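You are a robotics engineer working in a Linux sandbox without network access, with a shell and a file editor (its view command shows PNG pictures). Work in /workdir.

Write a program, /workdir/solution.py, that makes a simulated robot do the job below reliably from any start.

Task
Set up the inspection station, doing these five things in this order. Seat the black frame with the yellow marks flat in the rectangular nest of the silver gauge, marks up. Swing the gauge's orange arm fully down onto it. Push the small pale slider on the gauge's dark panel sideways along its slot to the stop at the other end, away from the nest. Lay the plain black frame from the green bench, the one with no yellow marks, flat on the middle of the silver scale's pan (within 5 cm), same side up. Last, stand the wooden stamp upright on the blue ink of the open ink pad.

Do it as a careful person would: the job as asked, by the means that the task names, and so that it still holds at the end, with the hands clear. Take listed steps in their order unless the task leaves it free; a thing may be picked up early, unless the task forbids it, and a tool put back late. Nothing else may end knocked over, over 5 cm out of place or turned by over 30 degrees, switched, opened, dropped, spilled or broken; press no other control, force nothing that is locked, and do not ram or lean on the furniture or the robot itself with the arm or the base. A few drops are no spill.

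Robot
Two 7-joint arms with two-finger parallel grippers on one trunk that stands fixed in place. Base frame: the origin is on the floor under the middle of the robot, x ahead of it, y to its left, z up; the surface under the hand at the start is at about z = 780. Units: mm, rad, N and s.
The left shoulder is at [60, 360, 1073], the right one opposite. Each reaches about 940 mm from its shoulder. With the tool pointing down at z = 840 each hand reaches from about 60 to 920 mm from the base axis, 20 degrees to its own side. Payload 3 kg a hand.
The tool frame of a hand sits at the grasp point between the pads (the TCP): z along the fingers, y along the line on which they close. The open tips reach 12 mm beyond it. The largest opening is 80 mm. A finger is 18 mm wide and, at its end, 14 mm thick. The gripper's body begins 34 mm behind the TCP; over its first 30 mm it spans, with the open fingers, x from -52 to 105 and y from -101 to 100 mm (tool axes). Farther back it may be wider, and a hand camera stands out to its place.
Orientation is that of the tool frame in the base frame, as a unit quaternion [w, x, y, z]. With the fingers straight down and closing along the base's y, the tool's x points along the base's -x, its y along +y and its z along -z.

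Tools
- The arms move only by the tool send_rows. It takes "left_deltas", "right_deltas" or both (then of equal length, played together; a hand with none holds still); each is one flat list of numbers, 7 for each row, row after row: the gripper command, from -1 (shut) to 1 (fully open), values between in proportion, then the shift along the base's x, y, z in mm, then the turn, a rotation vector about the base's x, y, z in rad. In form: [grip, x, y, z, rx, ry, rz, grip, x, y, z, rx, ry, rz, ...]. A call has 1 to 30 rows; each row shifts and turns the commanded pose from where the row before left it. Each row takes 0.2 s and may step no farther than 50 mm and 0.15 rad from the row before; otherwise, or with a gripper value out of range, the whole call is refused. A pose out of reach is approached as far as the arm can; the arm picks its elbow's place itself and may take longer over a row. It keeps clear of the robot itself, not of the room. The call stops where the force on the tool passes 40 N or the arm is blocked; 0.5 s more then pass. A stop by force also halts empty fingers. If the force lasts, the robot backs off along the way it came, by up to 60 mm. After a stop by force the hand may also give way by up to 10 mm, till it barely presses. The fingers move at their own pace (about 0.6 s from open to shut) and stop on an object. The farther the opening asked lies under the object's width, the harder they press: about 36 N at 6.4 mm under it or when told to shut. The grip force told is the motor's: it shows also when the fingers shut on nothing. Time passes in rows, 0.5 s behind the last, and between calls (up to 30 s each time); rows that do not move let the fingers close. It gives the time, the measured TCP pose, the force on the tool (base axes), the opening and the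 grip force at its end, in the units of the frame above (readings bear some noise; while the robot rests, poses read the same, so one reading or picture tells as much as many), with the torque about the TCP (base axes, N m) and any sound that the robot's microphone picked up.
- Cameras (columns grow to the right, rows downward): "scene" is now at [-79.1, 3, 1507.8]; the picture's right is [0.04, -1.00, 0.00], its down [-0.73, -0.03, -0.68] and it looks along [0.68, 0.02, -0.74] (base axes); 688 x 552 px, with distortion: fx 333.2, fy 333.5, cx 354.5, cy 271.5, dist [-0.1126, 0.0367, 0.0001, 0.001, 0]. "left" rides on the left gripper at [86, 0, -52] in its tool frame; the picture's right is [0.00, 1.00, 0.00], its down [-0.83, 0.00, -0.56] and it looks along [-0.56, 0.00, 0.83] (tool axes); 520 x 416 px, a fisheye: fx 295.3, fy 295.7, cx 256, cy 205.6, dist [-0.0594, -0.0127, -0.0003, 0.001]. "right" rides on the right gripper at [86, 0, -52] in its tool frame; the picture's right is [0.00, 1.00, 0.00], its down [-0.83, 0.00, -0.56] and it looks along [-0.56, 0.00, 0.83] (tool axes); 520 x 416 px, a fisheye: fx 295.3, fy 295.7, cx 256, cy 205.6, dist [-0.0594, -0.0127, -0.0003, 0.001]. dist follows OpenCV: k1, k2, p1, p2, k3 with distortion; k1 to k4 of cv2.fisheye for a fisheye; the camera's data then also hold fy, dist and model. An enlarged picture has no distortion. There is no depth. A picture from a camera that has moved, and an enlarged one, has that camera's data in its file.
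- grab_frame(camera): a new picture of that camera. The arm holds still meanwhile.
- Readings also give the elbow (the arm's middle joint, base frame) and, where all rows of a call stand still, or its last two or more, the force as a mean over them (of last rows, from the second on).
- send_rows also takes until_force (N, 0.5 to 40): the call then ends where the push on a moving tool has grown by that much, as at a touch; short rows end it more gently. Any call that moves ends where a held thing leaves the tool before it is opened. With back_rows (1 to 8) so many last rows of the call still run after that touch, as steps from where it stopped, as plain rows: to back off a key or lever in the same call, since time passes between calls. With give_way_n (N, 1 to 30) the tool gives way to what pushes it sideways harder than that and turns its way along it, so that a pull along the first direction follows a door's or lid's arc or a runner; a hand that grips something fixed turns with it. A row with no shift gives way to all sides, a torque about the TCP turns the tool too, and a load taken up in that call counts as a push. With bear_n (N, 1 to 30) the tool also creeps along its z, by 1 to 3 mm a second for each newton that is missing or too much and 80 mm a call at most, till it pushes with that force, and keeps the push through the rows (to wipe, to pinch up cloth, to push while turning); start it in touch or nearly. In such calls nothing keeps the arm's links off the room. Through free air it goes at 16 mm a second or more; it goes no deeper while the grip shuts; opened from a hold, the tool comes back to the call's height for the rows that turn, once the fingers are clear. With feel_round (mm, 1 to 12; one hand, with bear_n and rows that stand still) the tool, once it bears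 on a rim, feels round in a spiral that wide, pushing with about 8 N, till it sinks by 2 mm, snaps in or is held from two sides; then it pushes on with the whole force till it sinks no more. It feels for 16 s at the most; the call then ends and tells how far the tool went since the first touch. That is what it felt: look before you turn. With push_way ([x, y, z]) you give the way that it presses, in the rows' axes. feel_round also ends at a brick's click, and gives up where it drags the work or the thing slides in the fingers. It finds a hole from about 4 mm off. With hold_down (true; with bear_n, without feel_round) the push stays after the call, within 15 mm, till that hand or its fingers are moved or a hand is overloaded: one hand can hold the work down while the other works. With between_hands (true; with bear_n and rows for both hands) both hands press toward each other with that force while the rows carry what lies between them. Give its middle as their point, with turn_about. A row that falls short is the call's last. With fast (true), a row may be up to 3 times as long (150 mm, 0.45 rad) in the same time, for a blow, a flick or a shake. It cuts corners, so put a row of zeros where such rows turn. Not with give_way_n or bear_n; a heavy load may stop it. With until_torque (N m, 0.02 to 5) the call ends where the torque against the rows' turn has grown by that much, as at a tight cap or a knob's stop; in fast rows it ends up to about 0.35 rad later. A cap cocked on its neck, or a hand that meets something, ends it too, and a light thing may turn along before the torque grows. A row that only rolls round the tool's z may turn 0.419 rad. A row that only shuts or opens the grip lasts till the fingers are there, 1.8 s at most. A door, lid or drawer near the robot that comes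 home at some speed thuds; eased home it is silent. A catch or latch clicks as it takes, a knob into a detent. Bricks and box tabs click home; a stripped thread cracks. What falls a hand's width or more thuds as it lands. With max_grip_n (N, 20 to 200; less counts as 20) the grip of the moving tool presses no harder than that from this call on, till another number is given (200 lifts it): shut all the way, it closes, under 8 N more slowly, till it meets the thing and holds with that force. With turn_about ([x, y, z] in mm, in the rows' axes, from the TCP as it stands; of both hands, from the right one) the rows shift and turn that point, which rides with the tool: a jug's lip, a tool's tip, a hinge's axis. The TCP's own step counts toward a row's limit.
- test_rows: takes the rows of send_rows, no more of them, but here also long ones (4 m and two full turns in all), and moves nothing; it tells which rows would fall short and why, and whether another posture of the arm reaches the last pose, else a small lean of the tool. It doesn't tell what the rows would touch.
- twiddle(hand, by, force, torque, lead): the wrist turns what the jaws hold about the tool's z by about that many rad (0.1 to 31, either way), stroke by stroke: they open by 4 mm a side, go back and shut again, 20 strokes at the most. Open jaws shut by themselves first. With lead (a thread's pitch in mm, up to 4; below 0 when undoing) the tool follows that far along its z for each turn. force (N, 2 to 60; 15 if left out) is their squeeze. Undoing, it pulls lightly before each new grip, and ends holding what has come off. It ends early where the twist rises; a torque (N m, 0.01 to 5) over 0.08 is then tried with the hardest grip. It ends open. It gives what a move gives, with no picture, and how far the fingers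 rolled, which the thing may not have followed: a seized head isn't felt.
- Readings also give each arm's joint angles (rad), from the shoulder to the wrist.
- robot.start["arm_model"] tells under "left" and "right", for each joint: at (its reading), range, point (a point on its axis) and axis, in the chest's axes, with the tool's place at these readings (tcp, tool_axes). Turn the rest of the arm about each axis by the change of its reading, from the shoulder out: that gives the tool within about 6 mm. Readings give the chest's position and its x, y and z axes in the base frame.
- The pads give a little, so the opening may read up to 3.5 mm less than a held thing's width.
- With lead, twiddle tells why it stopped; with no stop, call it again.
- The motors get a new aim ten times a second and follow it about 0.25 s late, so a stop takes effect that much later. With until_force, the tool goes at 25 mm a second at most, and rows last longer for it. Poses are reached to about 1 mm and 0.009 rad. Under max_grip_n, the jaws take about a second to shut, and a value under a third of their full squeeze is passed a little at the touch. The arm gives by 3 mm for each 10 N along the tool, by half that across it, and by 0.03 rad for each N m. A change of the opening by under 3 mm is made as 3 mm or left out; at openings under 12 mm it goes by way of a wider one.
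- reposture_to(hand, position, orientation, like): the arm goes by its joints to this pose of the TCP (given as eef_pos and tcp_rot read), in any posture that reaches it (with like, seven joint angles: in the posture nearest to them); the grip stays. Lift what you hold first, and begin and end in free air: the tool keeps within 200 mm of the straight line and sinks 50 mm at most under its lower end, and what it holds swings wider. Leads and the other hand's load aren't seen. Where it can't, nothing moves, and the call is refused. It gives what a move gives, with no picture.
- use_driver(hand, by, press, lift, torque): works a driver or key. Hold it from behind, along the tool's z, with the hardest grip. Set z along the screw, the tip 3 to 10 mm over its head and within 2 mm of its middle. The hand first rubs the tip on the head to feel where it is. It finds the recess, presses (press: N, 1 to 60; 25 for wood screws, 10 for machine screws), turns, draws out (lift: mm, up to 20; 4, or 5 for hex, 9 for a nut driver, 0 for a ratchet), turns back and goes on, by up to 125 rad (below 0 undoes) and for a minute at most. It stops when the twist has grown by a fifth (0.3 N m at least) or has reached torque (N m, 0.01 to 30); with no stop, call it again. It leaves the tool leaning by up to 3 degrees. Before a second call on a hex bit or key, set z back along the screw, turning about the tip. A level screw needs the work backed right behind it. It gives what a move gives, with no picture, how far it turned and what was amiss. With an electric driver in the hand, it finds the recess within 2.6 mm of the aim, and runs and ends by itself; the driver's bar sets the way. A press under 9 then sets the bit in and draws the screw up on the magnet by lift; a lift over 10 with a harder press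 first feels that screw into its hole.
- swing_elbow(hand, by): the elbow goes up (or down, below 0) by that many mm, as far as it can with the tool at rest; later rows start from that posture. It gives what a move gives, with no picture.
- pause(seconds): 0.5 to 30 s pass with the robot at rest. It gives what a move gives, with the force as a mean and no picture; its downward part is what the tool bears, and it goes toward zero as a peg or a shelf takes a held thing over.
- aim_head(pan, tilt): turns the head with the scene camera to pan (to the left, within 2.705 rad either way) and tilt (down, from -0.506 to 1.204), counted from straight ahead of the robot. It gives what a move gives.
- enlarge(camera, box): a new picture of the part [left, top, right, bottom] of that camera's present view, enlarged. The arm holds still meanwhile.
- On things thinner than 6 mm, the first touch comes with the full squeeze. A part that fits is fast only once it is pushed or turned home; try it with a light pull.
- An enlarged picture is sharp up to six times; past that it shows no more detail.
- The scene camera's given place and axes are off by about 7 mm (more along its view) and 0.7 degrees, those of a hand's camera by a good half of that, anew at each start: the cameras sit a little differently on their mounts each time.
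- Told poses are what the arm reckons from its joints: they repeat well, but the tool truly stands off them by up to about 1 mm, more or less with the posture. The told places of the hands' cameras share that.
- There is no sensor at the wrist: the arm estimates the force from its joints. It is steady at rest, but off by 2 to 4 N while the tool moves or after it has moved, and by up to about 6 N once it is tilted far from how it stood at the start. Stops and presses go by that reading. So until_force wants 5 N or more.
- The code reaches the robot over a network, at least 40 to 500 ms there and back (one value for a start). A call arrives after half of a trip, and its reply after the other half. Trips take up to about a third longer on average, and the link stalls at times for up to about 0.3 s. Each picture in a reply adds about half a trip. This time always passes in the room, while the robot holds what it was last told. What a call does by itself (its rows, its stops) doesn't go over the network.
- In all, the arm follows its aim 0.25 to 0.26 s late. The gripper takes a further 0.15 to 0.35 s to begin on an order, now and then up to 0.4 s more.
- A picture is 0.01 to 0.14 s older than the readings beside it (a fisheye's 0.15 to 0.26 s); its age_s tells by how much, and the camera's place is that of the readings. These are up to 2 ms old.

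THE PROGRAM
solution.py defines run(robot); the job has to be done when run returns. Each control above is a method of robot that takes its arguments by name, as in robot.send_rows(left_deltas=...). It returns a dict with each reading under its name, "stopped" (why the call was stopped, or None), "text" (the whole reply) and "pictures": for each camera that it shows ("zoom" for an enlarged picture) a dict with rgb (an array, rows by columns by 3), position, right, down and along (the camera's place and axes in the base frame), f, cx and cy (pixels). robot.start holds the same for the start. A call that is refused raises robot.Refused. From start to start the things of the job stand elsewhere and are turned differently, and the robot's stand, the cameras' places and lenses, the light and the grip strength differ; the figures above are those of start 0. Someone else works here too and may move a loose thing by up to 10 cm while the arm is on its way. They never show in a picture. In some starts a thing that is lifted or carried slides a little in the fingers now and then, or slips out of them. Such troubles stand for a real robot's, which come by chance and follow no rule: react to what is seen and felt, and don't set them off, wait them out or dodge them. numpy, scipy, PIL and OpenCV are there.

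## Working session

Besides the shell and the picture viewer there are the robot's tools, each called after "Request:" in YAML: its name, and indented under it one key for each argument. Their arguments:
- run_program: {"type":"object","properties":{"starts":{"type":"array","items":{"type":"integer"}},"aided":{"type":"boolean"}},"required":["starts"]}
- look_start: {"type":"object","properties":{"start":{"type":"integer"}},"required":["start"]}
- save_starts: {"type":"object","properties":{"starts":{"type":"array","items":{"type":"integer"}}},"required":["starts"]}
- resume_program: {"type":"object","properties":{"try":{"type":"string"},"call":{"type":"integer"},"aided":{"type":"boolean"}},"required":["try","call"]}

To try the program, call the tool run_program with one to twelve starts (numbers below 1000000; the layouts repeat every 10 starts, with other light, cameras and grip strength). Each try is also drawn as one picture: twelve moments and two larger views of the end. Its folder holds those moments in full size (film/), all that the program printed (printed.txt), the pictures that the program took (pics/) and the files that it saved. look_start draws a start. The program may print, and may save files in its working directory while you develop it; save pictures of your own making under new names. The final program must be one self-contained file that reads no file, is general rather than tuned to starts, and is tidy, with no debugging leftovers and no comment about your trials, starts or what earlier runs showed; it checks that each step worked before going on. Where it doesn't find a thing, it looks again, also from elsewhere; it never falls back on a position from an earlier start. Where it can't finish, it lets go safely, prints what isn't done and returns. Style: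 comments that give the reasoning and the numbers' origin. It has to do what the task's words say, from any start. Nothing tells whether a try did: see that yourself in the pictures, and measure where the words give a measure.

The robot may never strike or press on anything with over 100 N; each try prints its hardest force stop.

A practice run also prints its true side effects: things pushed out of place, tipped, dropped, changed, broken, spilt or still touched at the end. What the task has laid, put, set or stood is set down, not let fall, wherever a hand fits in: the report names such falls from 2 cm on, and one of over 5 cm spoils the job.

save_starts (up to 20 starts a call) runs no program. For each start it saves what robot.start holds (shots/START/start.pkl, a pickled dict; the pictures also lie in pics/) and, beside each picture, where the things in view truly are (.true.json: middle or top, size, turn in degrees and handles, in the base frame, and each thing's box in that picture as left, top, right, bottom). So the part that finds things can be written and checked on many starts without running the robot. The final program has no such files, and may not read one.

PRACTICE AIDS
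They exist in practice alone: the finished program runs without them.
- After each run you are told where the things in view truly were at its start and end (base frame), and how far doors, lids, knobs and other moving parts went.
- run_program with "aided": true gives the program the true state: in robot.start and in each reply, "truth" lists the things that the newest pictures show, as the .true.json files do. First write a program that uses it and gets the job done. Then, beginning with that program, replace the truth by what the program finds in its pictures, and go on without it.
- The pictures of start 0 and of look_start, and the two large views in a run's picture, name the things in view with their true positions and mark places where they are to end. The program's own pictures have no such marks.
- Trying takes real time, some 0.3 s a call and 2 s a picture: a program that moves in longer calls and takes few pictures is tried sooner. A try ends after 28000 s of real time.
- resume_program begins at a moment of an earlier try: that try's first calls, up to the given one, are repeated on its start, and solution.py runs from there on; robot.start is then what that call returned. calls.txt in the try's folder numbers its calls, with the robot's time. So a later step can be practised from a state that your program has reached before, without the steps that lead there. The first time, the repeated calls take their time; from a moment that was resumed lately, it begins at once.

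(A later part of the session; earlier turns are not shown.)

View /workdir/w/a.png

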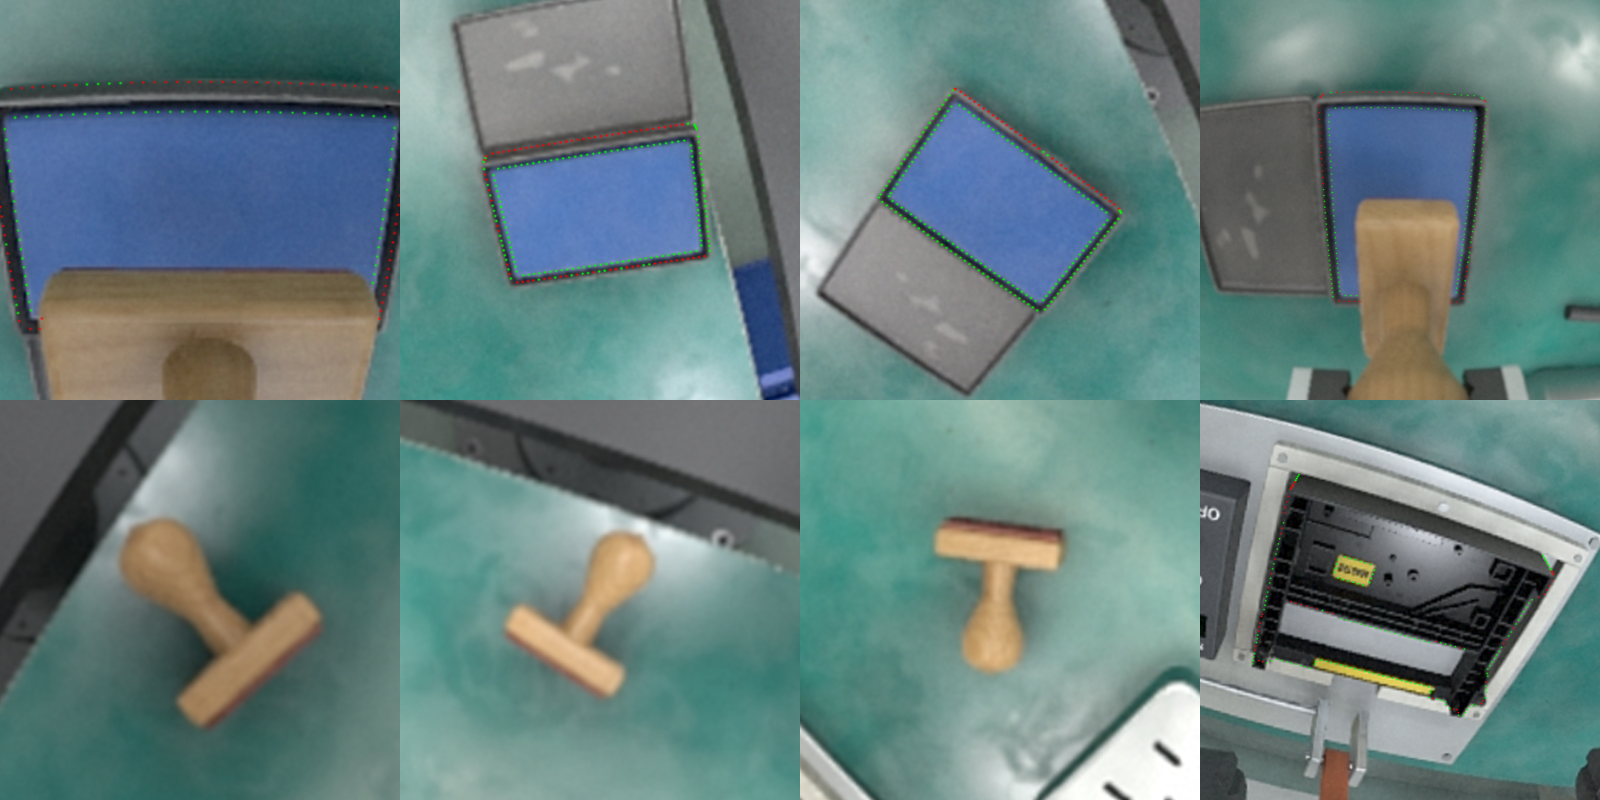

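```bash
cd /workdir && wc -l src/*.py w/*.py && cat src/0_head.py src/a_vision.py
```

```text
   13 src/0_head.py
  341 src/a_vision.py
  110 src/b_things.py
  151 src/c_arm.py
  183 src/d_eyes.py
  300 src/e_job.py
   52 w/ba.py
    4 w/build.py
   71 w/dbg.py
   48 w/dev.py
   20 w/exp_cal.py
   20 w/lay.py
   44 w/lib.py
    7 w/m2.py
   17 w/m3.py
   20 w/meas.py
   15 w/mont.py
   17 w/s2.py
   22 w/s3.py
   45 w/shape.py
   25 w/sumlog.py
   16 w/t1.py
   29 w/t2.py
   12 w/t3.py
   25 w/t4.py
   49 w/t5.py
   28 w/t6.py
   12 w/t7.py
 1696 total
"""Sets up the inspection station.

Each thing is known as a small model of coloured boxes and balls. It is found by
matching the model's colours to the bench, and measured by fitting the model's
outline to the edges in a hand camera's picture. Each of the five steps is a round
of "look, and act if it is not done", repeated till the look shows it done.
"""
from collections import namedtuple

import cv2
import numpy as np
from scipy.spatial.transform import Rotation

X, Y, Z = np.eye(3)


# ---------------------------------------------------------------- geometry

def turn(axis, degrees):
    return Rotation.from_rotvec(np.radians(degrees) * np.asarray(axis, float)).as_matrix()


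def wrap(degrees, period=360.0):
    return (degrees + period / 2) % period - period / 2


def unit(v):
    return v / (np.linalg.norm(v, axis=-1, keepdims=True) + 1e-12)


class Pose:
    """A rigid placement: point p, axes R (columns)."""

    def __init__(self, p=(0, 0, 0), R=np.eye(3)):
        self.p, self.R = np.array(p, float), np.array(R, float)

    def __matmul__(self, other):
        return Pose(self(other.p), self.R @ other.R)

    def __call__(self, points):
        return np.asarray(points, float) @ self.R.T + self.p

    def inv(self):
        return Pose(-self.R.T @ self.p, self.R.T)

    def shifted(self, by):
        return Pose(self.p + by, self.R)

    def nudged(self, d):
        """Moved in its own axes by d = (shift in mm, turn in degrees)."""
        return self @ Pose(d[:3], Rotation.from_rotvec(np.radians(d[3:])).as_matrix())

    @property
    def yaw(self):
        return float(np.degrees(np.arctan2(self.R[1, 0], self.R[0, 0])))

    @property
    def tilt(self):
        return float(np.degrees(np.arccos(np.clip(self.R[2, 2], -1, 1))))


def lying(x, y, z, yaw):
    return Pose((x, y, z), turn(Z, yaw))


# ---------------------------------------------------------------- pictures

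# What a part of a model looks like. Where two kinds meet, the later one in this
# list gives the mix of R, G, B in which it is the brighter side of the edge.
OPEN, PALE, DARK, WHITE, INK, WOOD, YELLOW, ORANGE, HIDDEN = range(9)
EDGE_MIX = np.array([[0, 0, 0], [1, 0, 0], [-.2, -.5, -.3], [.4, .4, .2], [-.3, -.7, 1], [1, 0, -1],
                     [.6, .4, -1], [1, -.8, -.2], [0, 0, 0]], np.float32)


def ramp(value, zero, one):
    return np.clip((value - zero) / (one - zero), 0, 1)


class View:
    """A picture and the camera that took it."""

    def __init__(self, picture, mount=np.zeros(6)):
        self.lens = picture
        self.rgb = cv2.GaussianBlur(np.asarray(picture["rgb"], np.float32), (0, 0), 0.7)
        axes = np.column_stack([picture["right"], picture["down"], picture["along"]])
        self.told = Pose(picture["position"], Rotation.from_matrix(axes).as_matrix())
        self.camera = self.told.nudged(mount)
        self.screens = []  # (model, pose) of what is known to block the view
        self._looks = None

    def pixels(self, points, camera=None):
        """Base points to (column, row); NaN where the lens cannot see them."""
        x, y, z = np.moveaxis((camera or self.camera).inv()(points), -1, 0)
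        lens, k = self.lens, self.lens.get("dist")
        r = np.hypot(x, y) + 1e-9
        angle = np.arctan2(r, z)
        if lens.get("model") == "fisheye":
            out = angle * (1 + k[0] * angle**2 + k[1] * angle**4 + k[2] * angle**6 + k[3] * angle**8)
        else:
            out = np.tan(np.minimum(angle, 1.3))
            if k is not None:
                out = out * (1 + k[0] * out**2 + k[1] * out**4 + k[4] * out**6)
        out = np.where(angle < 1.02, out, np.nan) / r  # the fisheye's picture circle ends near 60 degrees
        return np.stack([lens["cx"] + lens["f"] * out * x, lens["cy"] + lens.get("fy", lens["f"]) * out * y], -1)

    def shows(self, points, margin=2):
        """Which points lie in the picture, and behind none of its screens."""
        px = self.pixels(points)
        size = np.array(self.rgb.shape[1::-1])
        seen = np.all((px > margin) & (px < size - 1 - margin), axis=-1)
        for model, pose in self.screens:
            local = pose.inv()
            seen[seen] = model.cast(local(self.camera.p), local(points[seen]))[1] > 1
        return seen

    @staticmethod
    def sample(image, px):
        px = np.nan_to_num(px, nan=-9).astype(np.float32)
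        return cv2.remap(image, px[..., 0], px[..., 1], cv2.INTER_LINEAR, borderMode=cv2.BORDER_REPLICATE)

    def looks(self, kind):
        """How much each pixel looks like a kind, 0 to 1.

        Colours are judged by ratios and brightness against the green bench,
        since exposure and colour cast differ between cameras.
        """
        if self._looks is None:
            r, g, b = np.moveaxis(self.rgb + 4, -1, 0)
            top, low = np.maximum(np.maximum(r, g), b), np.minimum(np.minimum(r, g), b)
            green = ramp((g - r) / g, .14, .3) * ramp(b / g, 1.2, 1.08)
            bench = (green > .9) & (g > 40)
            level = top / (np.median(g[bench]) if bench.mean() > .02 else 110)
            grey = ramp((top - low) / top, .3, .18)
            warm = ramp((r - b) / r, .2, .35) * ramp(level, .35, .6)
            yellow = warm * ramp((r - b) / r, .5, .62) * ramp(g / r, .66, .74)
            self._looks = {
                OPEN: green * ramp(level, .35, .55),
                PALE: grey * (1 - green) * ramp(level, .65, .95),
                # Glossy black plastic turns grey where it mirrors a lamp.
                DARK: np.maximum(ramp(level, .62, .38), .7 * grey * (1 - green) * ramp(level, 1.1, .75)),
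                WHITE: grey * ramp(level, 1.0, 1.4),
                INK: ramp((b - g) / b, .12, .28) * ramp(level, .35, .6),
                WOOD: warm * ramp(g / r, .52, .6) * ramp(g / r, .95, .88) * ramp((r - b) / r, .85, .72),
                YELLOW: yellow,
                ORANGE: warm * ramp(g / r, .68, .58),
            }
        return self._looks[kind].astype(np.float32)


# ---------------------------------------------------------------- models

class Model:
    """A thing in its own axes, z up from its foot, made of boxes
    (kind, x0, x1, y0, y1, z0, z1) and balls (kind, x, y, z, radius)."""

    def __init__(self, boxes, balls=(), spacing=4.0):
        boxes, balls = np.array(boxes, float), np.array(balls, float).reshape(-1, 5)
        self.kind = np.concatenate([boxes[:, 0], balls[:, 0]]).astype(int)
        self.centres, self.radii = balls[:, 1:4], balls[:, 4]
        self.low, self.high = boxes[:, 1::2], boxes[:, 2::2]
        points, tangents = [], []
        for low, high in zip(self.low, self.high):
            for axis in range(3):
                count = int((high[axis] - low[axis]) / spacing)
                others = [a for a in range(3) if a != axis]
                for ends in ((low, low), (low, high), (high, low), (high, high)):
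                    edge = np.empty((count, 3))
                    edge[:, axis] = np.linspace(low[axis], high[axis], count + 2)[1:-1]
                    for other, end in zip(others, ends):
                        edge[:, other] = end[other]
                    points.append(edge)
                    tangents.append(np.tile(np.eye(3)[axis], (count, 1)))
        self.points, self.tangents = np.concatenate(points), np.concatenate(tangents)
        spokes = unit(np.array([spoke for spoke in np.ndindex(3, 3, 3) if spoke != (1, 1, 1)]) - 1.0)
        self.skin = np.vstack([self.points[::2], *(centre + radius * spokes for centre, radius in zip(self.centres, self.radii))])

    def gap(self, pose, points):
        """Least distance from the model's boxes, at a pose, to some points."""
        local = pose.inv()(points)[:, None]
        return float(np.linalg.norm(np.maximum(np.maximum(self.low - local, local - self.high), 0), axis=-1).min())

    def cast(self, eye, points):
        """Kind of the first part on each ray from the eye through a point, and
        how far along it is met (1 at the point itself, inf for a miss)."""
        rays = points - eye + 1e-9
        rate = (1 / rays).astype(np.float32).T[:, None, :]
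        a = (self.low - eye).astype(np.float32).T[:, :, None] * rate
        b = (self.high - eye).astype(np.float32).T[:, :, None] * rate
        enter, leave = np.minimum(a, b).max(0), np.maximum(a, b).min(0)
        enter[enter > leave] = np.inf
        length, to_centre = np.linalg.norm(rays, axis=1), self.centres - eye
        nearest = to_centre @ rays.T / length
        chord = nearest**2 + (self.radii**2 - np.sum(to_centre**2, axis=1))[:, None]
        enter = np.vstack([enter, np.where(chord > 0, (nearest - np.sqrt(np.abs(chord))) / length, np.inf)])
        enter[enter < 0] = np.inf
        depth = enter.min(0)
        return np.where(np.isfinite(depth), self.kind[enter.argmin(0)], OPEN), depth

    def outline(self, pose, view):
        """Edge points at which the view should show two kinds meeting.

        Gives the points (own axes), the picture's direction across each edge
        toward its marked side, and that side's kind.
        """
        eye = pose.inv()(view.camera.p)
        points, tangents = [self.points], [self.tangents]
        angles = np.linspace(0, 2 * np.pi, 40, endpoint=False)[:, None]
        for centre, radius in zip(self.centres, self.radii):
            toward, sine = unit(eye - centre), min(radius / np.linalg.norm(eye - centre), 1)
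            side = unit(np.cross(toward, X + .3 * Y))
            spokes = np.cos(angles) * side + np.sin(angles) * np.cross(toward, side)
            points.append(centre + radius * (sine * toward + np.sqrt(1 - sine**2) * spokes))
            tangents.append(np.cross(toward, spokes))
        points, tangents = np.concatenate(points), np.concatenate(tangents)
        seen = view.shows(pose(points), margin=4)
        points, tangents = points[seen], tangents[seen]
        distance = np.linalg.norm(points - eye, axis=1, keepdims=True)
        across = unit(np.cross(points - eye, tangents)) * distance / view.lens["f"]  # one pixel
        (a, depth_a), (b, depth_b) = self.cast(eye, points + .2 * across), self.cast(eye, points - .2 * across)
        keep = (a != b) & (np.maximum(a, b) != HIDDEN) & (np.minimum(depth_a, depth_b) > 1 - 3 / distance[:, 0])
        points, tangents, across, a, b = (v[keep] for v in (points, tangents, across, a, b))
        # Slivers under two pixels wide blur into their neighbours.
        keep = (self.cast(eye, points + 2 * across)[0] == a) & (self.cast(eye, points - 2 * across)[0] == b)
        points, tangents, across, a, b = (v[keep] for v in (points, tangents, across, a, b))
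        px = view.pixels(pose(points))
        along = unit(view.pixels(pose(points + .1 * tangents)) - px)
        normal = along[:, ::-1] * [1, -1]
        toward_a = np.sum((view.pixels(pose(points + across)) - px) * normal, axis=1) > 0
        normal *= np.where(toward_a == (a > b), 1, -1)[:, None]
        keep = np.isfinite(normal[:, 0])
        return points[keep], normal[keep], np.maximum(a, b)[keep]


def find_edges(view, px, normal, kind, reach):
    """Offset along each normal, within reach pixels, of the step into the kind; NaN for none."""
    if not len(px):
        return np.zeros(0)
    steps = np.arange(-reach - 2.5, reach + 2.6, .5)
    colours = view.sample(view.rgb, px[:, None] + steps[:, None] * normal[:, None])
    profile = np.einsum("nsc,nc->ns", colours, EDGE_MIX[kind])
    slope = profile[:, 6:-2] - profile[:, 2:-6]
    steps = steps[4:-4]
    peak = (slope[:, 1:-1] >= slope[:, :-2]) & (slope[:, 1:-1] > slope[:, 2:])
    # The root keeps a strong foreign edge from outweighing a near, weaker one.
    merit = np.sqrt(np.maximum(slope[:, 1:-1], 0)) * peak * (1 - .5 * (steps[1:-1] / reach)**2)
    best, rows = merit.argmax(1) + 1, np.arange(len(px))
    before, top, after = (slope[rows, best + i] for i in (-1, 0, 1))
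    offset = steps[best] + .25 * (before - after) / np.minimum(before - 2 * top + after, -1e-6)
    # Blur lets the brighter side bleed into the darker, by most of a pixel at full contrast.
    behind, ahead = (colours[rows, best + i].mean(1) + 1 for i in (0, 8))
    offset += .9 * (ahead - behind) / (ahead + behind)
    return np.where((merit.max(1) > 0) & (top > 8), offset, np.nan)  # 8 grey levels: clear of the grain


FLAT = np.array([50, 50, .01, .01, .01, 20])  # leeway (mm, degrees) of a thing that lies on a known level
FREE = np.array([50, 50, 20, 10, 10, 20])
ROUGH = np.array([50, 50, 10, .01, .01, 20])  # takes up the error of an uncalibrated camera as well
MOUNT = np.array([4, 4, 4, .4, .4, .4])  # how far a hand camera sits off its told place
EXACT = np.full(6, 1e-3)


def fit(model, pose, views, leeway=FLAT, reaches=(10, 6, 4, 3, 2.5), mount_leeway=EXACT):
    """Moves a model till its outline lies on the edges in the views.

    Gives the pose, the share of the outline that found an edge within 1.5
    pixels, and a correction of the camera's mount (if that is left free).
    """
    state, sigma = np.zeros(12), np.concatenate([leeway, mount_leeway])
    free = np.flatnonzero(sigma > .02)
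    cameras = [view.camera for view in views]
    # Nearer than 280 mm a pixel is finer than the models, so more of them count as one.
    zoom = max(1, 280 / min(np.linalg.norm(camera.p - pose.p) for camera in cameras))
    share = 0.0
    for reach in reaches:
        now, matches, total = pose.nudged(state[:6]), [], 0
        for view, camera in zip(views, cameras):
            view.camera = camera.nudged(state[6:])
            points, normal, kind = model.outline(now, view)
            px = view.pixels(now(points))
            offset = find_edges(view, px, normal, kind, reach * zoom)
            view.camera = camera
            ok = np.isfinite(offset)
            total += len(ok)
            matches.append((view, points[ok], normal[ok], px[ok] + offset[ok, None] * normal[ok]))
        if sum(len(match[1]) for match in matches) < 12:
            return pose, 0.0, np.zeros(6)

        def misses(s):
            placed = pose.nudged(s[:6])
            return np.nan_to_num(np.concatenate([
                np.sum((view.pixels(placed(points), view.camera.nudged(s[6:])) - target) * normal, axis=1) / zoom
                for view, points, normal, target in matches]), nan=reach)

        miss = misses(state)
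        slope = np.column_stack([np.clip(misses(state + .01 * np.eye(12)[i]) - miss, -.5, .5) / .01 for i in free])
        step = np.zeros(len(free))
        for scale in np.geomspace(reach / 2, reach / 5, 6):
            # Neighbouring points err alike, so about ten of them count as one measurement.
            weight = .1 / (1 + ((miss + slope @ step) / scale)**2)**2
            system = slope.T @ (slope * weight[:, None]) + np.diag(sigma[free]**-2)
            step = -np.linalg.solve(system, slope.T @ (weight * miss) + state[free] / sigma[free]**2)
        state[free] += step
        share = np.sum(np.abs(miss + slope @ step) < 1.5) / total
    return pose.nudged(state[:6]), float(share), state[6:]


def level_grid(x0, x1, y0, y1, z, cell):
    xs, ys = np.arange(x0, x1 + cell / 2, cell), np.arange(y0, y1 + cell / 2, cell)
    return np.stack([*np.meshgrid(xs, ys, indexing="ij"), np.full((len(xs), len(ys)), float(z))], -1)


def match(model, view, area, foot, yaws, cell, parallax=True):
    """Slides and turns a model's colour patches over an area (x0, x1, y0, y1) of the bench.

    A patch scores by how much more it looks like its kind than its surroundings
    do. Gives the best score (0 to 1) and yaw at each place, and the places.
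    """
    level = foot + np.median(model.high[:, 2]) * .7
    half = cell * np.ceil(np.linalg.norm(model.points[:, :2], axis=1).max() / cell + 8)
    x0, x1, y0, y1 = area
    ground = level_grid(x0 - half, x1 + half, y0 - half, y1 + half, level, cell)
    px, seen = view.pixels(ground), view.shows(ground)
    kinds = [kind for kind in np.unique(model.kind) if kind not in (WHITE, HIDDEN)]
    looks = {kind: np.where(seen, view.sample(view.looks(kind), px), np.float32(.3)) for kind in kinds}
    middle = np.array([(x0 + x1) / 2, (y0 + y1) / 2, 0])
    patch = level_grid(-half, half, -half, half, level, cell) + middle
    eye = view.camera.p if parallax else middle + 1e4 * Z
    scores = []
    for yaw in yaws:
        local = lying(*middle[:2], foot, yaw).inv()
        drawn = model.cast(local(eye), local(patch.reshape(-1, 3)))[0].reshape(patch.shape[:2])
        score, total = 0, 1e-9
        for kind in kinds:
            inside = drawn == kind
            around = (cv2.dilate(inside.astype(np.uint8), np.ones((9, 9))) > 0) & ~inside & (drawn != HIDDEN)
            template = inside / (inside.sum() + 1) - around / (around.sum() + 1)
            weight = np.sqrt(inside.sum())
            score = score + weight * cv2.matchTemplate(looks[kind], template.astype(np.float32), cv2.TM_CCORR)
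            total += weight
        scores.append(score / total)
    scores, rim = np.array(scores), len(patch) // 2
    return scores.max(0), np.asarray(yaws)[scores.argmax(0)], ground[rim:rim + scores.shape[1], rim:rim + scores.shape[2], :2]


def agreement(model, pose, view, kind):
    """How much the view looks like a kind where the model shows that kind; NaN if that is out of sight."""
    boxes = model.kind[:len(model.low)] == kind
    steps = np.stack(np.meshgrid(*[np.linspace(.2, .8, 6)] * 2, [.99]), -1).reshape(-1, 1, 3)
    points = (model.low[boxes] + steps * (model.high - model.low)[boxes]).reshape(-1, 3)
    points = pose(points[model.cast(pose.inv()(view.camera.p), points)[0] == kind])
    points = points[view.shows(points)]
    if len(points) < 6:
        return np.nan
    return float(view.sample(view.looks(kind), view.pixels(points)[None]).mean())
```

```bash
cd /workdir && cat src/b_things.py
```

```text
# ---------------------------------------------------------------- the things
# All sizes are in mm, measured in calibrated close-up pictures.

BENCH = 780.0
WORK_AREA = (170, 960, -800, 800)  # the part of the bench that the hands can get at

# A frame is 190 x 150 x 36 with its lugs; the thin back wall is at -y, the front bar at +y.
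FRAME_BOXES = [
    (DARK, -81.5, 95, -75, -72.5, 0, 36),  # back wall
    (DARK, -68, 81.5, -75, 3, 0, 3.4),  # floor
    (DARK, -68, 81.5, 3, 12.4, 0, 21.5),  # cross beam
    (DARK, -33.8, 42.8, 12.4, 19.4, 13.7, 15.7),  # its ledge
    (DARK, -68, 81.5, 60.7, 74.7, 0, 17.2),  # front bar
    (DARK, -81.5, -68, -75, 75, 0, 24), (DARK, 81.5, 95, -75, 75, 0, 24),  # side rails
    (DARK, -81.5, -79, -75, -56.7, 24, 36), (DARK, 92.5, 95, -75, -56.7, 24, 36),  # their raised ends
    (DARK, -81.5, -79, 25.6, 75, 24, 33), (DARK, 92.5, 95, 25.6, 75, 24, 33),
    (DARK, -95, -81.5, 50.4, 65, 3, 24.3), (DARK, -89, -81.5, -59.5, -44.5, 10, 19.3),  # lugs
]
MARK_BOXES = [(YELLOW, 26.6, 53.1, -24.1, -5.8, 3.4, 3.5), (YELLOW, -51.3, 47.1, 62.8, 71.8, 17.2, 17.3)]

# The gauge's origin is on the bench under the middle of the nest; x points to the hinge.
NEST_FLOOR, FENCE_TOP = 12.0, 26.0
PIVOT = np.array([140, -7, 67.0])
SLIDER = np.array([-25, -154.3, 57.7])  # middle of its top when at the nest's end of the slot
SLIDER_TRAVEL = 18.0
GAUGE_BOXES = [
    (PALE, -104.7, 183.8, -206.9, 126.4, 11.5, NEST_FLOOR),  # plate; its sides mirror the bench
    (PALE, -92, -78, -112, 112, 12, FENCE_TOP), (PALE, 78, 92, -112, 112, 12, FENCE_TOP),
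    (PALE, -92, 92, -112, -98, 12, FENCE_TOP), (PALE, -92, 92, 98, 112, 12, FENCE_TOP),
    (DARK, -59.6, 78, -203.2, -123.8, 12, 47.8),  # panel
    (HIDDEN, -35, -15, -181, -146, 47.8, 60),  # slider, anywhere in its slot
    (HIDDEN, 116, 164, -30, 16, 12, 85),  # hinge posts
]
GAUGE_BLOCK = Model([(HIDDEN, -105, 184, -206, 128, 0, 45)], spacing=50)
# The slider from the middle of its top: the lit top, the dimmer sides and a patch of panel with no rim.
SLIDER_MODEL = Model([(WHITE, -7.4, 7.4, -6.4, 6.4, -.2, 0), (PALE, -7.4, 7.4, -6.4, 6.4, -9.9, -.2),
                      (DARK, -25, 25, -30, 30, -10.3, -9.9), (HIDDEN, -40, 40, -45, 45, -11.3, -10.3)], spacing=1.5)
# The gauge's arm, lying down, from its pivot: bar, probe pin, hinge and knob.
LEVER_MODEL = Model([(ORANGE, -160, 0, -10.7, 10.7, -5, 5), (HIDDEN, -77, -67, -5, 5, -38, -5), (HIDDEN, -12, 24, -24, 24, -20, 18)],
                    [(HIDDEN, -145, 0, 30, 17)])

PAN = np.array([18, 0, 18.0])  # middle of the pan; the display takes the scale's near end
INK_TOP = 14.0


class Thing:
    """What is known of a thing: its model, how to search for it and where it was last seen."""

    def __init__(self, name, model, cell, yaws):
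        self.name, self.model, self.cell, self.yaws = name, model, cell, yaws
        self.pose = None


def make_things():
    facing = np.arange(-40, 41, 5)  # gauge and scale face the robot
    stamp = Model([(WOOD, -30.4, 30.4, -15, 15, 3.2, 16.2)],
                  [(WOOD, 0, 0, z, radius) for z, radius in ((62.5, 15.5), (52, 12.5), (42, 9.5), (32, 7.5), (22, 8))], 2)
    pad = Model([(INK, -49.4, 49.4, -30.7, 30.7, 0, INK_TOP), (DARK, -53.5, 53.5, -34.6, 34.6, 0, INK_TOP - .1)], spacing=3)
    return (Thing("gauge", Model(GAUGE_BOXES), 5, facing),
            Thing("scale", Model([(PALE, -144, 144, -114, 114, 16.7, 18)]), 5, facing),
            Thing("marked frame", Model(FRAME_BOXES + MARK_BOXES), 3.5, np.arange(0, 360, 7.5)),
            Thing("plain frame", Model(FRAME_BOXES), 3.5, np.arange(0, 360, 7.5)),
            Thing("stamp", stamp, 1.8, np.arange(0, 180, 10)),
            Thing("ink pad", pad, 2.2, np.arange(0, 180, 7.5)))


MARKS = Model(FRAME_BOXES + MARK_BOXES)
HAND = Model([(HIDDEN, -52, 52, -101, 101, -150, -34), (HIDDEN, 52, 105, -35, 35, -150, -34)], spacing=50)  # body, camera


def gripper_model(width):
    """What the hand's camera sees of the gripper, in tool axes: the body's rim, the fingertips and their shanks."""
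    half = width / 2
    boxes = [(HIDDEN, -52, 40, -101, 101, -64, -34)]
    for side in (1, -1):
        for x, inner, outer, z0, z1 in ((10, 0, 15, -10, 12), (12, 6, 22, -22, -8), (12, 8, 28, -34, -20)):
            boxes.append((HIDDEN, -x, x, *sorted([side * (half + inner), side * (half + outer)]), z0, z1))
    return Model(boxes, spacing=50)


def marks_fit(thing, pose, view):
    """Whether a frame seen at a pose is the right one of the two."""
    if "frame" not in thing.name:
        return True
    marks = agreement(MARKS, pose, view, YELLOW)
    return marks > .25 if "marked" in thing.name else marks < .1


def search(thing, view, area=WORK_AREA, foot=BENCH):
    """The best sighting of a thing in an area as (score, pose); (0, None) if there is none.

    The score is the match of the colours times the share of the outline found.
    """
    scores, yaws, places = match(thing.model, view, area, foot, thing.yaws[::2], 1.6 * thing.cell, parallax=False)
    sightings = [(0.0, None)]
    for _ in range(3):
        peak = np.unravel_index(scores.argmax(), scores.shape)
        if scores[peak] < .15:
            break
        x, y = places[peak]
        slack = 10 * thing.cell
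        scores[np.linalg.norm(places - (x, y), axis=-1) < 2.5 * slack] = 0
        fine, yaw, place = match(thing.model, view, (x - slack, x + slack, y - slack, y + slack), foot, thing.yaws, thing.cell)
        best = np.unravel_index(fine.argmax(), fine.shape)
        pose, share, _ = fit(thing.model, lying(*place[best], foot, yaw[best]), [view], ROUGH, reaches=(6, 4, 2.5, 2.5))
        if marks_fit(thing, pose, view):
            sightings.append((float(fine[best]) * share, pose))
    return max(sightings, key=lambda sighting: sighting[0])
```

```bash
cd /workdir && cat src/c_arm.py
```

```text
# ---------------------------------------------------------------- the arms

DOWN = np.diag([-1.0, 1, -1])  # fingers down, closing along y, camera on the robot's side
CAMERA, CAMERA_SLANT = np.array([86, 0, -52.0]), 34.2  # its place in tool axes; its angle to the fingers
WRIST = (0, 0, -207)  # where the forearm ends, in tool axes

# Steps in mm per row of 0.2 s. A collision at NEAR ends at about 55 N, so BRISK is kept for free air.
BRISK, NEAR, SLOW = 40.0, 20.0, 8.0
CRUISE = BENCH + 190  # the empty hand, even tilted, passes above the stamp and the gauge's panel
TURNING_RING = (380, 560)  # from the shoulder: a held frame swings clear of the robot and of the gauge


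class Trouble(Exception):
    """An attempt went wrong; the message says how."""


def hand_axes(yaw, pitch=0, roll=0):
    """Pitch above 0 points the fingers away from the camera's side."""
    return turn(Z, yaw) @ turn(Y, -pitch) @ turn(X, roll) @ DOWN


class Arm:
    def __init__(self, robot, side):
        self.robot, self.side, self.reading = robot, side, robot.start
        self.outward = 1 if side == "left" else -1
        self.shoulder = np.add(robot.start["chest position"], robot.start["arm_model"][side]["point"][1])
        self.wrist_middle = -45 * self.outward  # the last joint turns 164 degrees either way from here
        self.opening = 80.0
        self.mount, self.calibrated = np.zeros(6), False
        # High and to its own side: out of the other arm's way, and overlooking its half of the bench.
        self.rest = self.from_polar([440, 20 * self.outward, BENCH + 420, 0, -24, 0])

    @property
    def tool(self):
        w, x, y, z = self.reading[self.side + "_tcp_rot"]
        return Pose(self.reading[self.side + "_eef_pos"], Rotation.from_quat([x, y, z, w]).as_matrix())

    @property
    def width(self):
        return self.reading[self.side + "_width"]

    def polar(self, pose):
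        """Radius, bearing and height about the shoulder; the hand's twist from that bearing, pitch and roll.

        Moving evenly in these keeps the hand off the robot and the wrist off its stops.
        """
        x, y, _ = pose.p - self.shoulder
        bearing = np.degrees(np.arctan2(y, x))
        yaw, dip, roll = Rotation.from_matrix(pose.R @ DOWN).as_euler("ZYX", degrees=True)
        twist = wrap(yaw - bearing - self.wrist_middle) + self.wrist_middle
        return np.array([np.hypot(x, y), bearing, pose.p[2], twist, -dip, roll])

    def from_polar(self, polar):
        radius, bearing, z, twist, pitch, roll = polar
        x, y, _ = self.shoulder + turn(Z, bearing) @ (radius * X)
        return Pose((x, y, z), hand_axes(bearing + twist, pitch, roll))

    def slack(self, pose):
        """About how many mm a pose lies inside the arm's range (limits as test_rows reports them)."""
        wrist = pose(WRIST) - self.shoulder
        twist_left = 156 - abs(self.polar(pose)[3] - self.wrist_middle)
        return min(np.hypot(*wrist[:2]) - 290, 795 - np.linalg.norm(wrist), 3 * twist_left)

    def route(self, start, goal, height=CRUISE):
        """Waypoints: up to the height, into the turning ring, round, out again and down."""
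        ends = [self.polar(start), self.polar(goal)]
        for end in ends:
            end[2] = max(end[2], height)
        turning = [np.r_[np.clip(end[0], *TURNING_RING), end[1:]] for end in ends]
        if np.linalg.norm((ends[0] - ends[1])[[1, 3]]) < 12:
            turning = []
        return [self.from_polar(polar) for polar in (ends[0], *turning, ends[1])] + [goal]

    def between(self, start, goal, step):
        """Poses from one to the next, a step apart; 5 mm count as a degree, so BRISK rows turn under 0.15 rad."""
        start = self.polar(start)
        change = self.polar(goal) - start
        way = np.linalg.norm([change[0], np.radians(change[1]) * max(start[0], start[0] + change[0]), change[2]])
        swing = abs(change[1] + change[3]) + abs(change[4]) + abs(change[5])
        count = int(np.ceil(max(way, 5 * swing) / step - 1e-3))
        return [self.from_polar(start + share * change) for share in np.linspace(0, 1, count + 1)[1:]]

    def rows(self, waypoints, step):
        poses = [self.tool]
        for goal in waypoints:
            poses += self.between(poses[-1], goal, step)
        return [[self.opening / 40 - 1, *(b.p - a.p), *Rotation.from_matrix(b.R @ a.R.T).as_rotvec()]
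                for a, b in zip(poses, poses[1:])]

    def flat(self, rows):
        return {self.side + "_deltas": [float(value) for row in rows for value in row]}

    def can_follow(self, waypoints):
        rows = next(rows for rows in (self.rows(waypoints, step) for step in (90, 130, 200, 400)) if len(rows) <= 30)
        try:
            return "every row is in reach" in self.robot.test_rows(**self.flat(rows))
        except self.robot.Refused:  # too long to be tested; move() still notices a shortfall
            return True

    def send(self, rows, **options):
        """Plays rows, then lets the arm settle; gives the reason if it was stopped."""
        rows = rows + [[self.opening / 40 - 1, 0, 0, 0, 0, 0, 0]] * 2
        for first in range(0, len(rows), 30):
            self.reading = self.robot.send_rows(**self.flat(rows[first:first + 30]), **options)
            if self.reading["stopped"]:
                break
        return self.reading["stopped"]

    def move(self, waypoints, step=NEAR, tolerance=8):
        stopped = self.send(self.rows(waypoints, step))
        if stopped or np.linalg.norm(self.tool.p - waypoints[-1].p) > tolerance:
            raise Trouble(f"the {self.side} arm did not arrive ({stopped or 'out of reach'})")

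    def feel(self, goal, force=8):
        """Creeps toward a pose; tells whether it touched something. 8 N is twice the force reading's error."""
        return bool(self.send(self.rows([goal], SLOW), until_force=force))

    def travel(self, goal):
        """Takes the empty hand anywhere, slowly while it is low."""
        lift, *across, goal = self.route(self.tool, goal)
        if lift.p[2] > self.tool.p[2] + 1:
            self.move([lift], tolerance=25)
        self.move(across, BRISK, tolerance=25)
        if across[-1].p[2] > goal.p[2] + 1:
            self.move([goal])

    def grip(self, opening, **options):
        self.opening = opening
        self.send([], **options)

    def viewpoint(self, point, distance, bearing=0, spin=0, lean=None):
        """A tool pose from which the camera faces a point: leaning out from the vertical the more,
        the farther that is, from a bearing off the shoulder's, and spun about the line of sight."""
        radius, own_bearing = self.polar(Pose(point, DOWN))[:2]
        if lean is None:
            lean = np.clip((radius - 330) / 12, 0, 42)
        sight = turn(Z, own_bearing + bearing) @ turn(Y, -lean)
        axes = sight @ hand_axes(spin, -CAMERA_SLANT)
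        poses = (Pose(point + sight @ (away * Z) - axes @ CAMERA, axes) for away in np.arange(distance, 800, 25))
        for pose in poses:
            if self.slack(pose) > 10:
                return pose
        raise Trouble(f"the {self.side} arm cannot get a view of {np.round(point)}")

    def view(self):
        picture = self.robot.grab_frame(camera=self.side)["pictures"][self.side]
        view = View(picture, self.mount)
        view.screens = [(gripper_model(self.width), self.tool)]
        return view
```

```bash
cd /workdir && cat src/d_eyes.py
```

```text
# ---------------------------------------------------------------- keeping track of the things

SIGHTED, SURE = .33, .55  # search scores: other things stay under the first, a thing in full view passes the second
FITS = .65  # share of its outline that a thing in its place shows; one that slid along an edge shows about half
STRAY = 170  # how far to search round a thing's last place: a move of 100 mm and the survey's error


class Watch:
    """Knows where the things are, and looks again where it is in doubt."""

    def __init__(self, robot):
        self.robot = robot
        self.arms = [Arm(robot, "left"), Arm(robot, "right")]
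        self.arm = None  # the one at work; the other rests
        self.things = self.gauge, self.scale, self.marked, self.plain, self.stamp, self.pad = make_things()
        self.lever_angle = 85.0  # raised, till it is measured

    def hinge(self, angle):
        return self.gauge.pose @ Pose(PIVOT, turn(Y, angle))

    def placed_models(self, but=()):
        models = [(thing.model, thing.pose) for thing in self.things if thing.pose and thing not in but]
        return models + [(LEVER_MODEL, self.hinge(self.lever_angle))]

    def level_under(self, thing, pose):
        """Height of what a loose thing stands on at a pose."""
        if thing in (self.marked, self.plain, self.stamp):
            for base, half, top in ((self.gauge, (78, 98), NEST_FLOOR), (self.scale, (145, 115), PAN[2]), (self.pad, (53, 35), INK_TOP)):
                if base.pose and np.all(np.abs(base.pose.inv()(pose.p)[:2]) < half):
                    return BENCH + top
        return BENCH

    def rest(self, but=None):
        for arm in sorted(self.arms, key=lambda arm: arm is not self.arm):
            if arm is not but and np.linalg.norm(arm.tool.p - arm.rest.p) > 10:
                arm.travel(arm.rest)
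        self.arm = but

    def use(self, arm):
        self.rest(but=arm)
        if not arm.calibrated:
            self.calibrate(arm)

    def use_arm_for(self, point):
        """The arm at work stays at it while the point is close enough for a good look."""
        self.use(min(self.arms, key=lambda arm: max(arm.polar(Pose(point))[0] - 700, 0) + 1e-3 * arm.polar(Pose(point))[0] - 30 * (arm is self.arm)))

    def overviews(self):
        """Views of the whole bench: first from rest, then from other places."""
        self.rest()
        for pan, tilt, bearing in ((0, .85, 20), (-.5, .95, -25), (.5, .95, -55)):
            self.robot.aim_head(pan=pan, tilt=tilt)
            yield View(self.robot.grab_frame(camera="scene")["pictures"]["scene"])
            for arm in self.arms:
                self.rest(but=arm)
                arm.travel(arm.from_polar([440, bearing * arm.outward, BENCH + 420, 0, -24, 0]))
                yield arm.view()
            self.rest()

    def survey(self, things):
        """Finds things anywhere on the bench, to about 30 mm."""
        best = {thing: (0.0, None) for thing in things}
        for count, view in enumerate(self.overviews(), 1):
            own_screens = view.screens
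            for thing in things:
                if best[thing][0] < SURE:
                    # The gauge's plate would pass for the scale.
                    hide_gauge = thing is self.scale and self.gauge.pose
                    view.screens = own_screens + ([(GAUGE_BLOCK, self.gauge.pose)] if hide_gauge else [])
                    best[thing] = max(best[thing], search(thing, view), key=lambda sighting: sighting[0])
                    thing.pose = best[thing][1] if best[thing][0] > SIGHTED else None
            # Three views cover the bench once; after them a weaker sighting is worth a close look.
            if min(score for score, _ in best.values()) > (SURE if count < 3 else SIGHTED):
                return

    def calibrate(self, arm):
        """Finds how a hand camera sits on its mount, from three views of the gauge that differ in spin.

        The told place is some mm off, more than the 3 mm of play that a frame has in the nest.
        """
        views, guess = [], None
        if self.gauge.pose is None:
            self.survey([self.gauge])
            self.rest(but=arm)
        if self.gauge.pose is None:
            raise Trouble("the gauge is nowhere to be seen")
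        for bearing, spin in ((0, 0), (20, 60), (-20, -60)):
            arm.travel(arm.viewpoint(self.gauge.pose((20, -40, NEST_FLOOR)), 340, bearing, spin))
            views.append(arm.view())
            if self.lever_angle < 45:
                views[-1].screens += self.placed_models(but=[self.gauge])
        score, guess = search(self.gauge, views[0], around(self.gauge.pose))
        if score > SIGHTED / 2:
            pose, share, mount = fit(self.gauge.model, lying(*guess.p[:2], BENCH, guess.yaw), views,
                                     reaches=(16, 10, 6, 4, 3, 2.5, 2.5), mount_leeway=MOUNT)
            if share > FITS:
                self.gauge.pose, arm.mount, arm.calibrated = pose, mount, True
                return
        self.gauge.pose = None
        raise Trouble("the gauge does not show well enough to calibrate the camera")

    def measure(self, thing, guess, view):
        """(share, pose) of a thing near a guess: lying flat, unless it clearly is not."""
        flat, share, _ = fit(thing.model, lying(*guess.p[:2], self.level_under(thing, guess), guess.yaw), [view])
        if thing in (self.marked, self.plain, self.stamp):
            free, free_share, _ = fit(thing.model, guess, [view], FREE)
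            if free_share > share + .1:
                return free_share, free
        return share, flat

    def spot(self, thing, view):
        """Measures a thing at or round its last place; tells whether the view shows it."""
        own_screens = view.screens
        view.screens = own_screens + self.placed_models(but=[thing])
        guesses = [thing.pose]
        score, pose = search(thing, view, around(thing.pose), self.level_under(thing, thing.pose))
        if score > SIGHTED:
            guesses.append(pose)
        share, pose = max((self.measure(thing, guess, view) for guess in guesses), key=lambda found: found[0])
        found = share > FITS and marks_fit(thing, pose, view)
        view.screens = own_screens
        if found:
            thing.pose = pose
        return found

    def find(self, thing):
        """Measures a thing from close by. Failing that, from other sides; then the whole bench is searched."""
        for _ in range(2):
            if thing.pose is None:
                self.survey([thing])
            if thing.pose is None:
                break
            middle = thing.pose((0, 0, 15))
            self.use_arm_for(middle)
            for distance, bearing, spin in ((330, 0, 0), (420, 30, 45), (420, -30, -45)):
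                self.arm.travel(self.arm.viewpoint(middle, distance, bearing, spin))
                view = self.arm.view()
                if self.spot(thing, view):
                    return view
            thing.pose = None
        raise Trouble(f"the {thing.name} is nowhere to be seen")

    def view_gauge(self, point, distance, bearing, lean=None):
        """A view of a point on the gauge (its own axes), with the gauge measured anew in it."""
        if self.gauge.pose is None:
            self.find(self.gauge)
        self.use_arm_for(self.gauge.pose(point))
        self.arm.travel(self.arm.viewpoint(self.gauge.pose(point), distance, bearing * self.arm.outward, lean=lean))
        view = self.arm.view()
        if not self.spot(self.gauge, view):
            self.gauge.pose = None
            raise Trouble("the gauge is not where it was")
        return view

    def read_lever(self, bearing):
        """The angle of the gauge's arm, seen from a side since it hardly shows from the front."""
        view = self.view_gauge(PIVOT + (-60, 0, 40), 360, bearing, lean=46)
        angles = np.arange(-4, 112, 2.0)
        scores = np.nan_to_num([agreement(LEVER_MODEL, self.hinge(angle), view, ORANGE) for angle in angles])
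        if scores.max() < .4:
            raise Trouble("the gauge's arm does not show")
        start = self.hinge(angles[scores.argmax()])
        pose, _, _ = fit(LEVER_MODEL, start, [view], np.array([.5, .5, .5, .01, 5, .01]), reaches=(8, 5, 3, 2.5))
        along = self.gauge.pose.R.T @ pose.R[:, 0]
        self.lever_angle = float(np.degrees(np.arctan2(-along[2], along[0])))
        return self.lever_angle

    def read_slider(self, bearing):
        """How far the slider is from the nest's end of its slot."""
        view = self.view_gauge(SLIDER + (0, -SLIDER_TRAVEL / 2, 0), 260, bearing)
        places = [self.gauge.pose @ Pose(SLIDER - travel * Y) for travel in np.arange(-2, SLIDER_TRAVEL + 2.5)]
        scores = np.nan_to_num([agreement(SLIDER_MODEL, place, view, WHITE) for place in places])
        if scores.max() < .4:
            raise Trouble("the slider does not show")
        pose, _, _ = fit(SLIDER_MODEL, places[scores.argmax()], [view], np.array([1, 3, 1, .01, .01, .01]), reaches=(5, 3, 2.5))
        return float(SLIDER[1] - self.gauge.pose.inv()(pose.p)[1])


def around(pose):
    x, y, _ = pose.p
    return x - STRAY, x + STRAY, y - STRAY, y + STRAY
```

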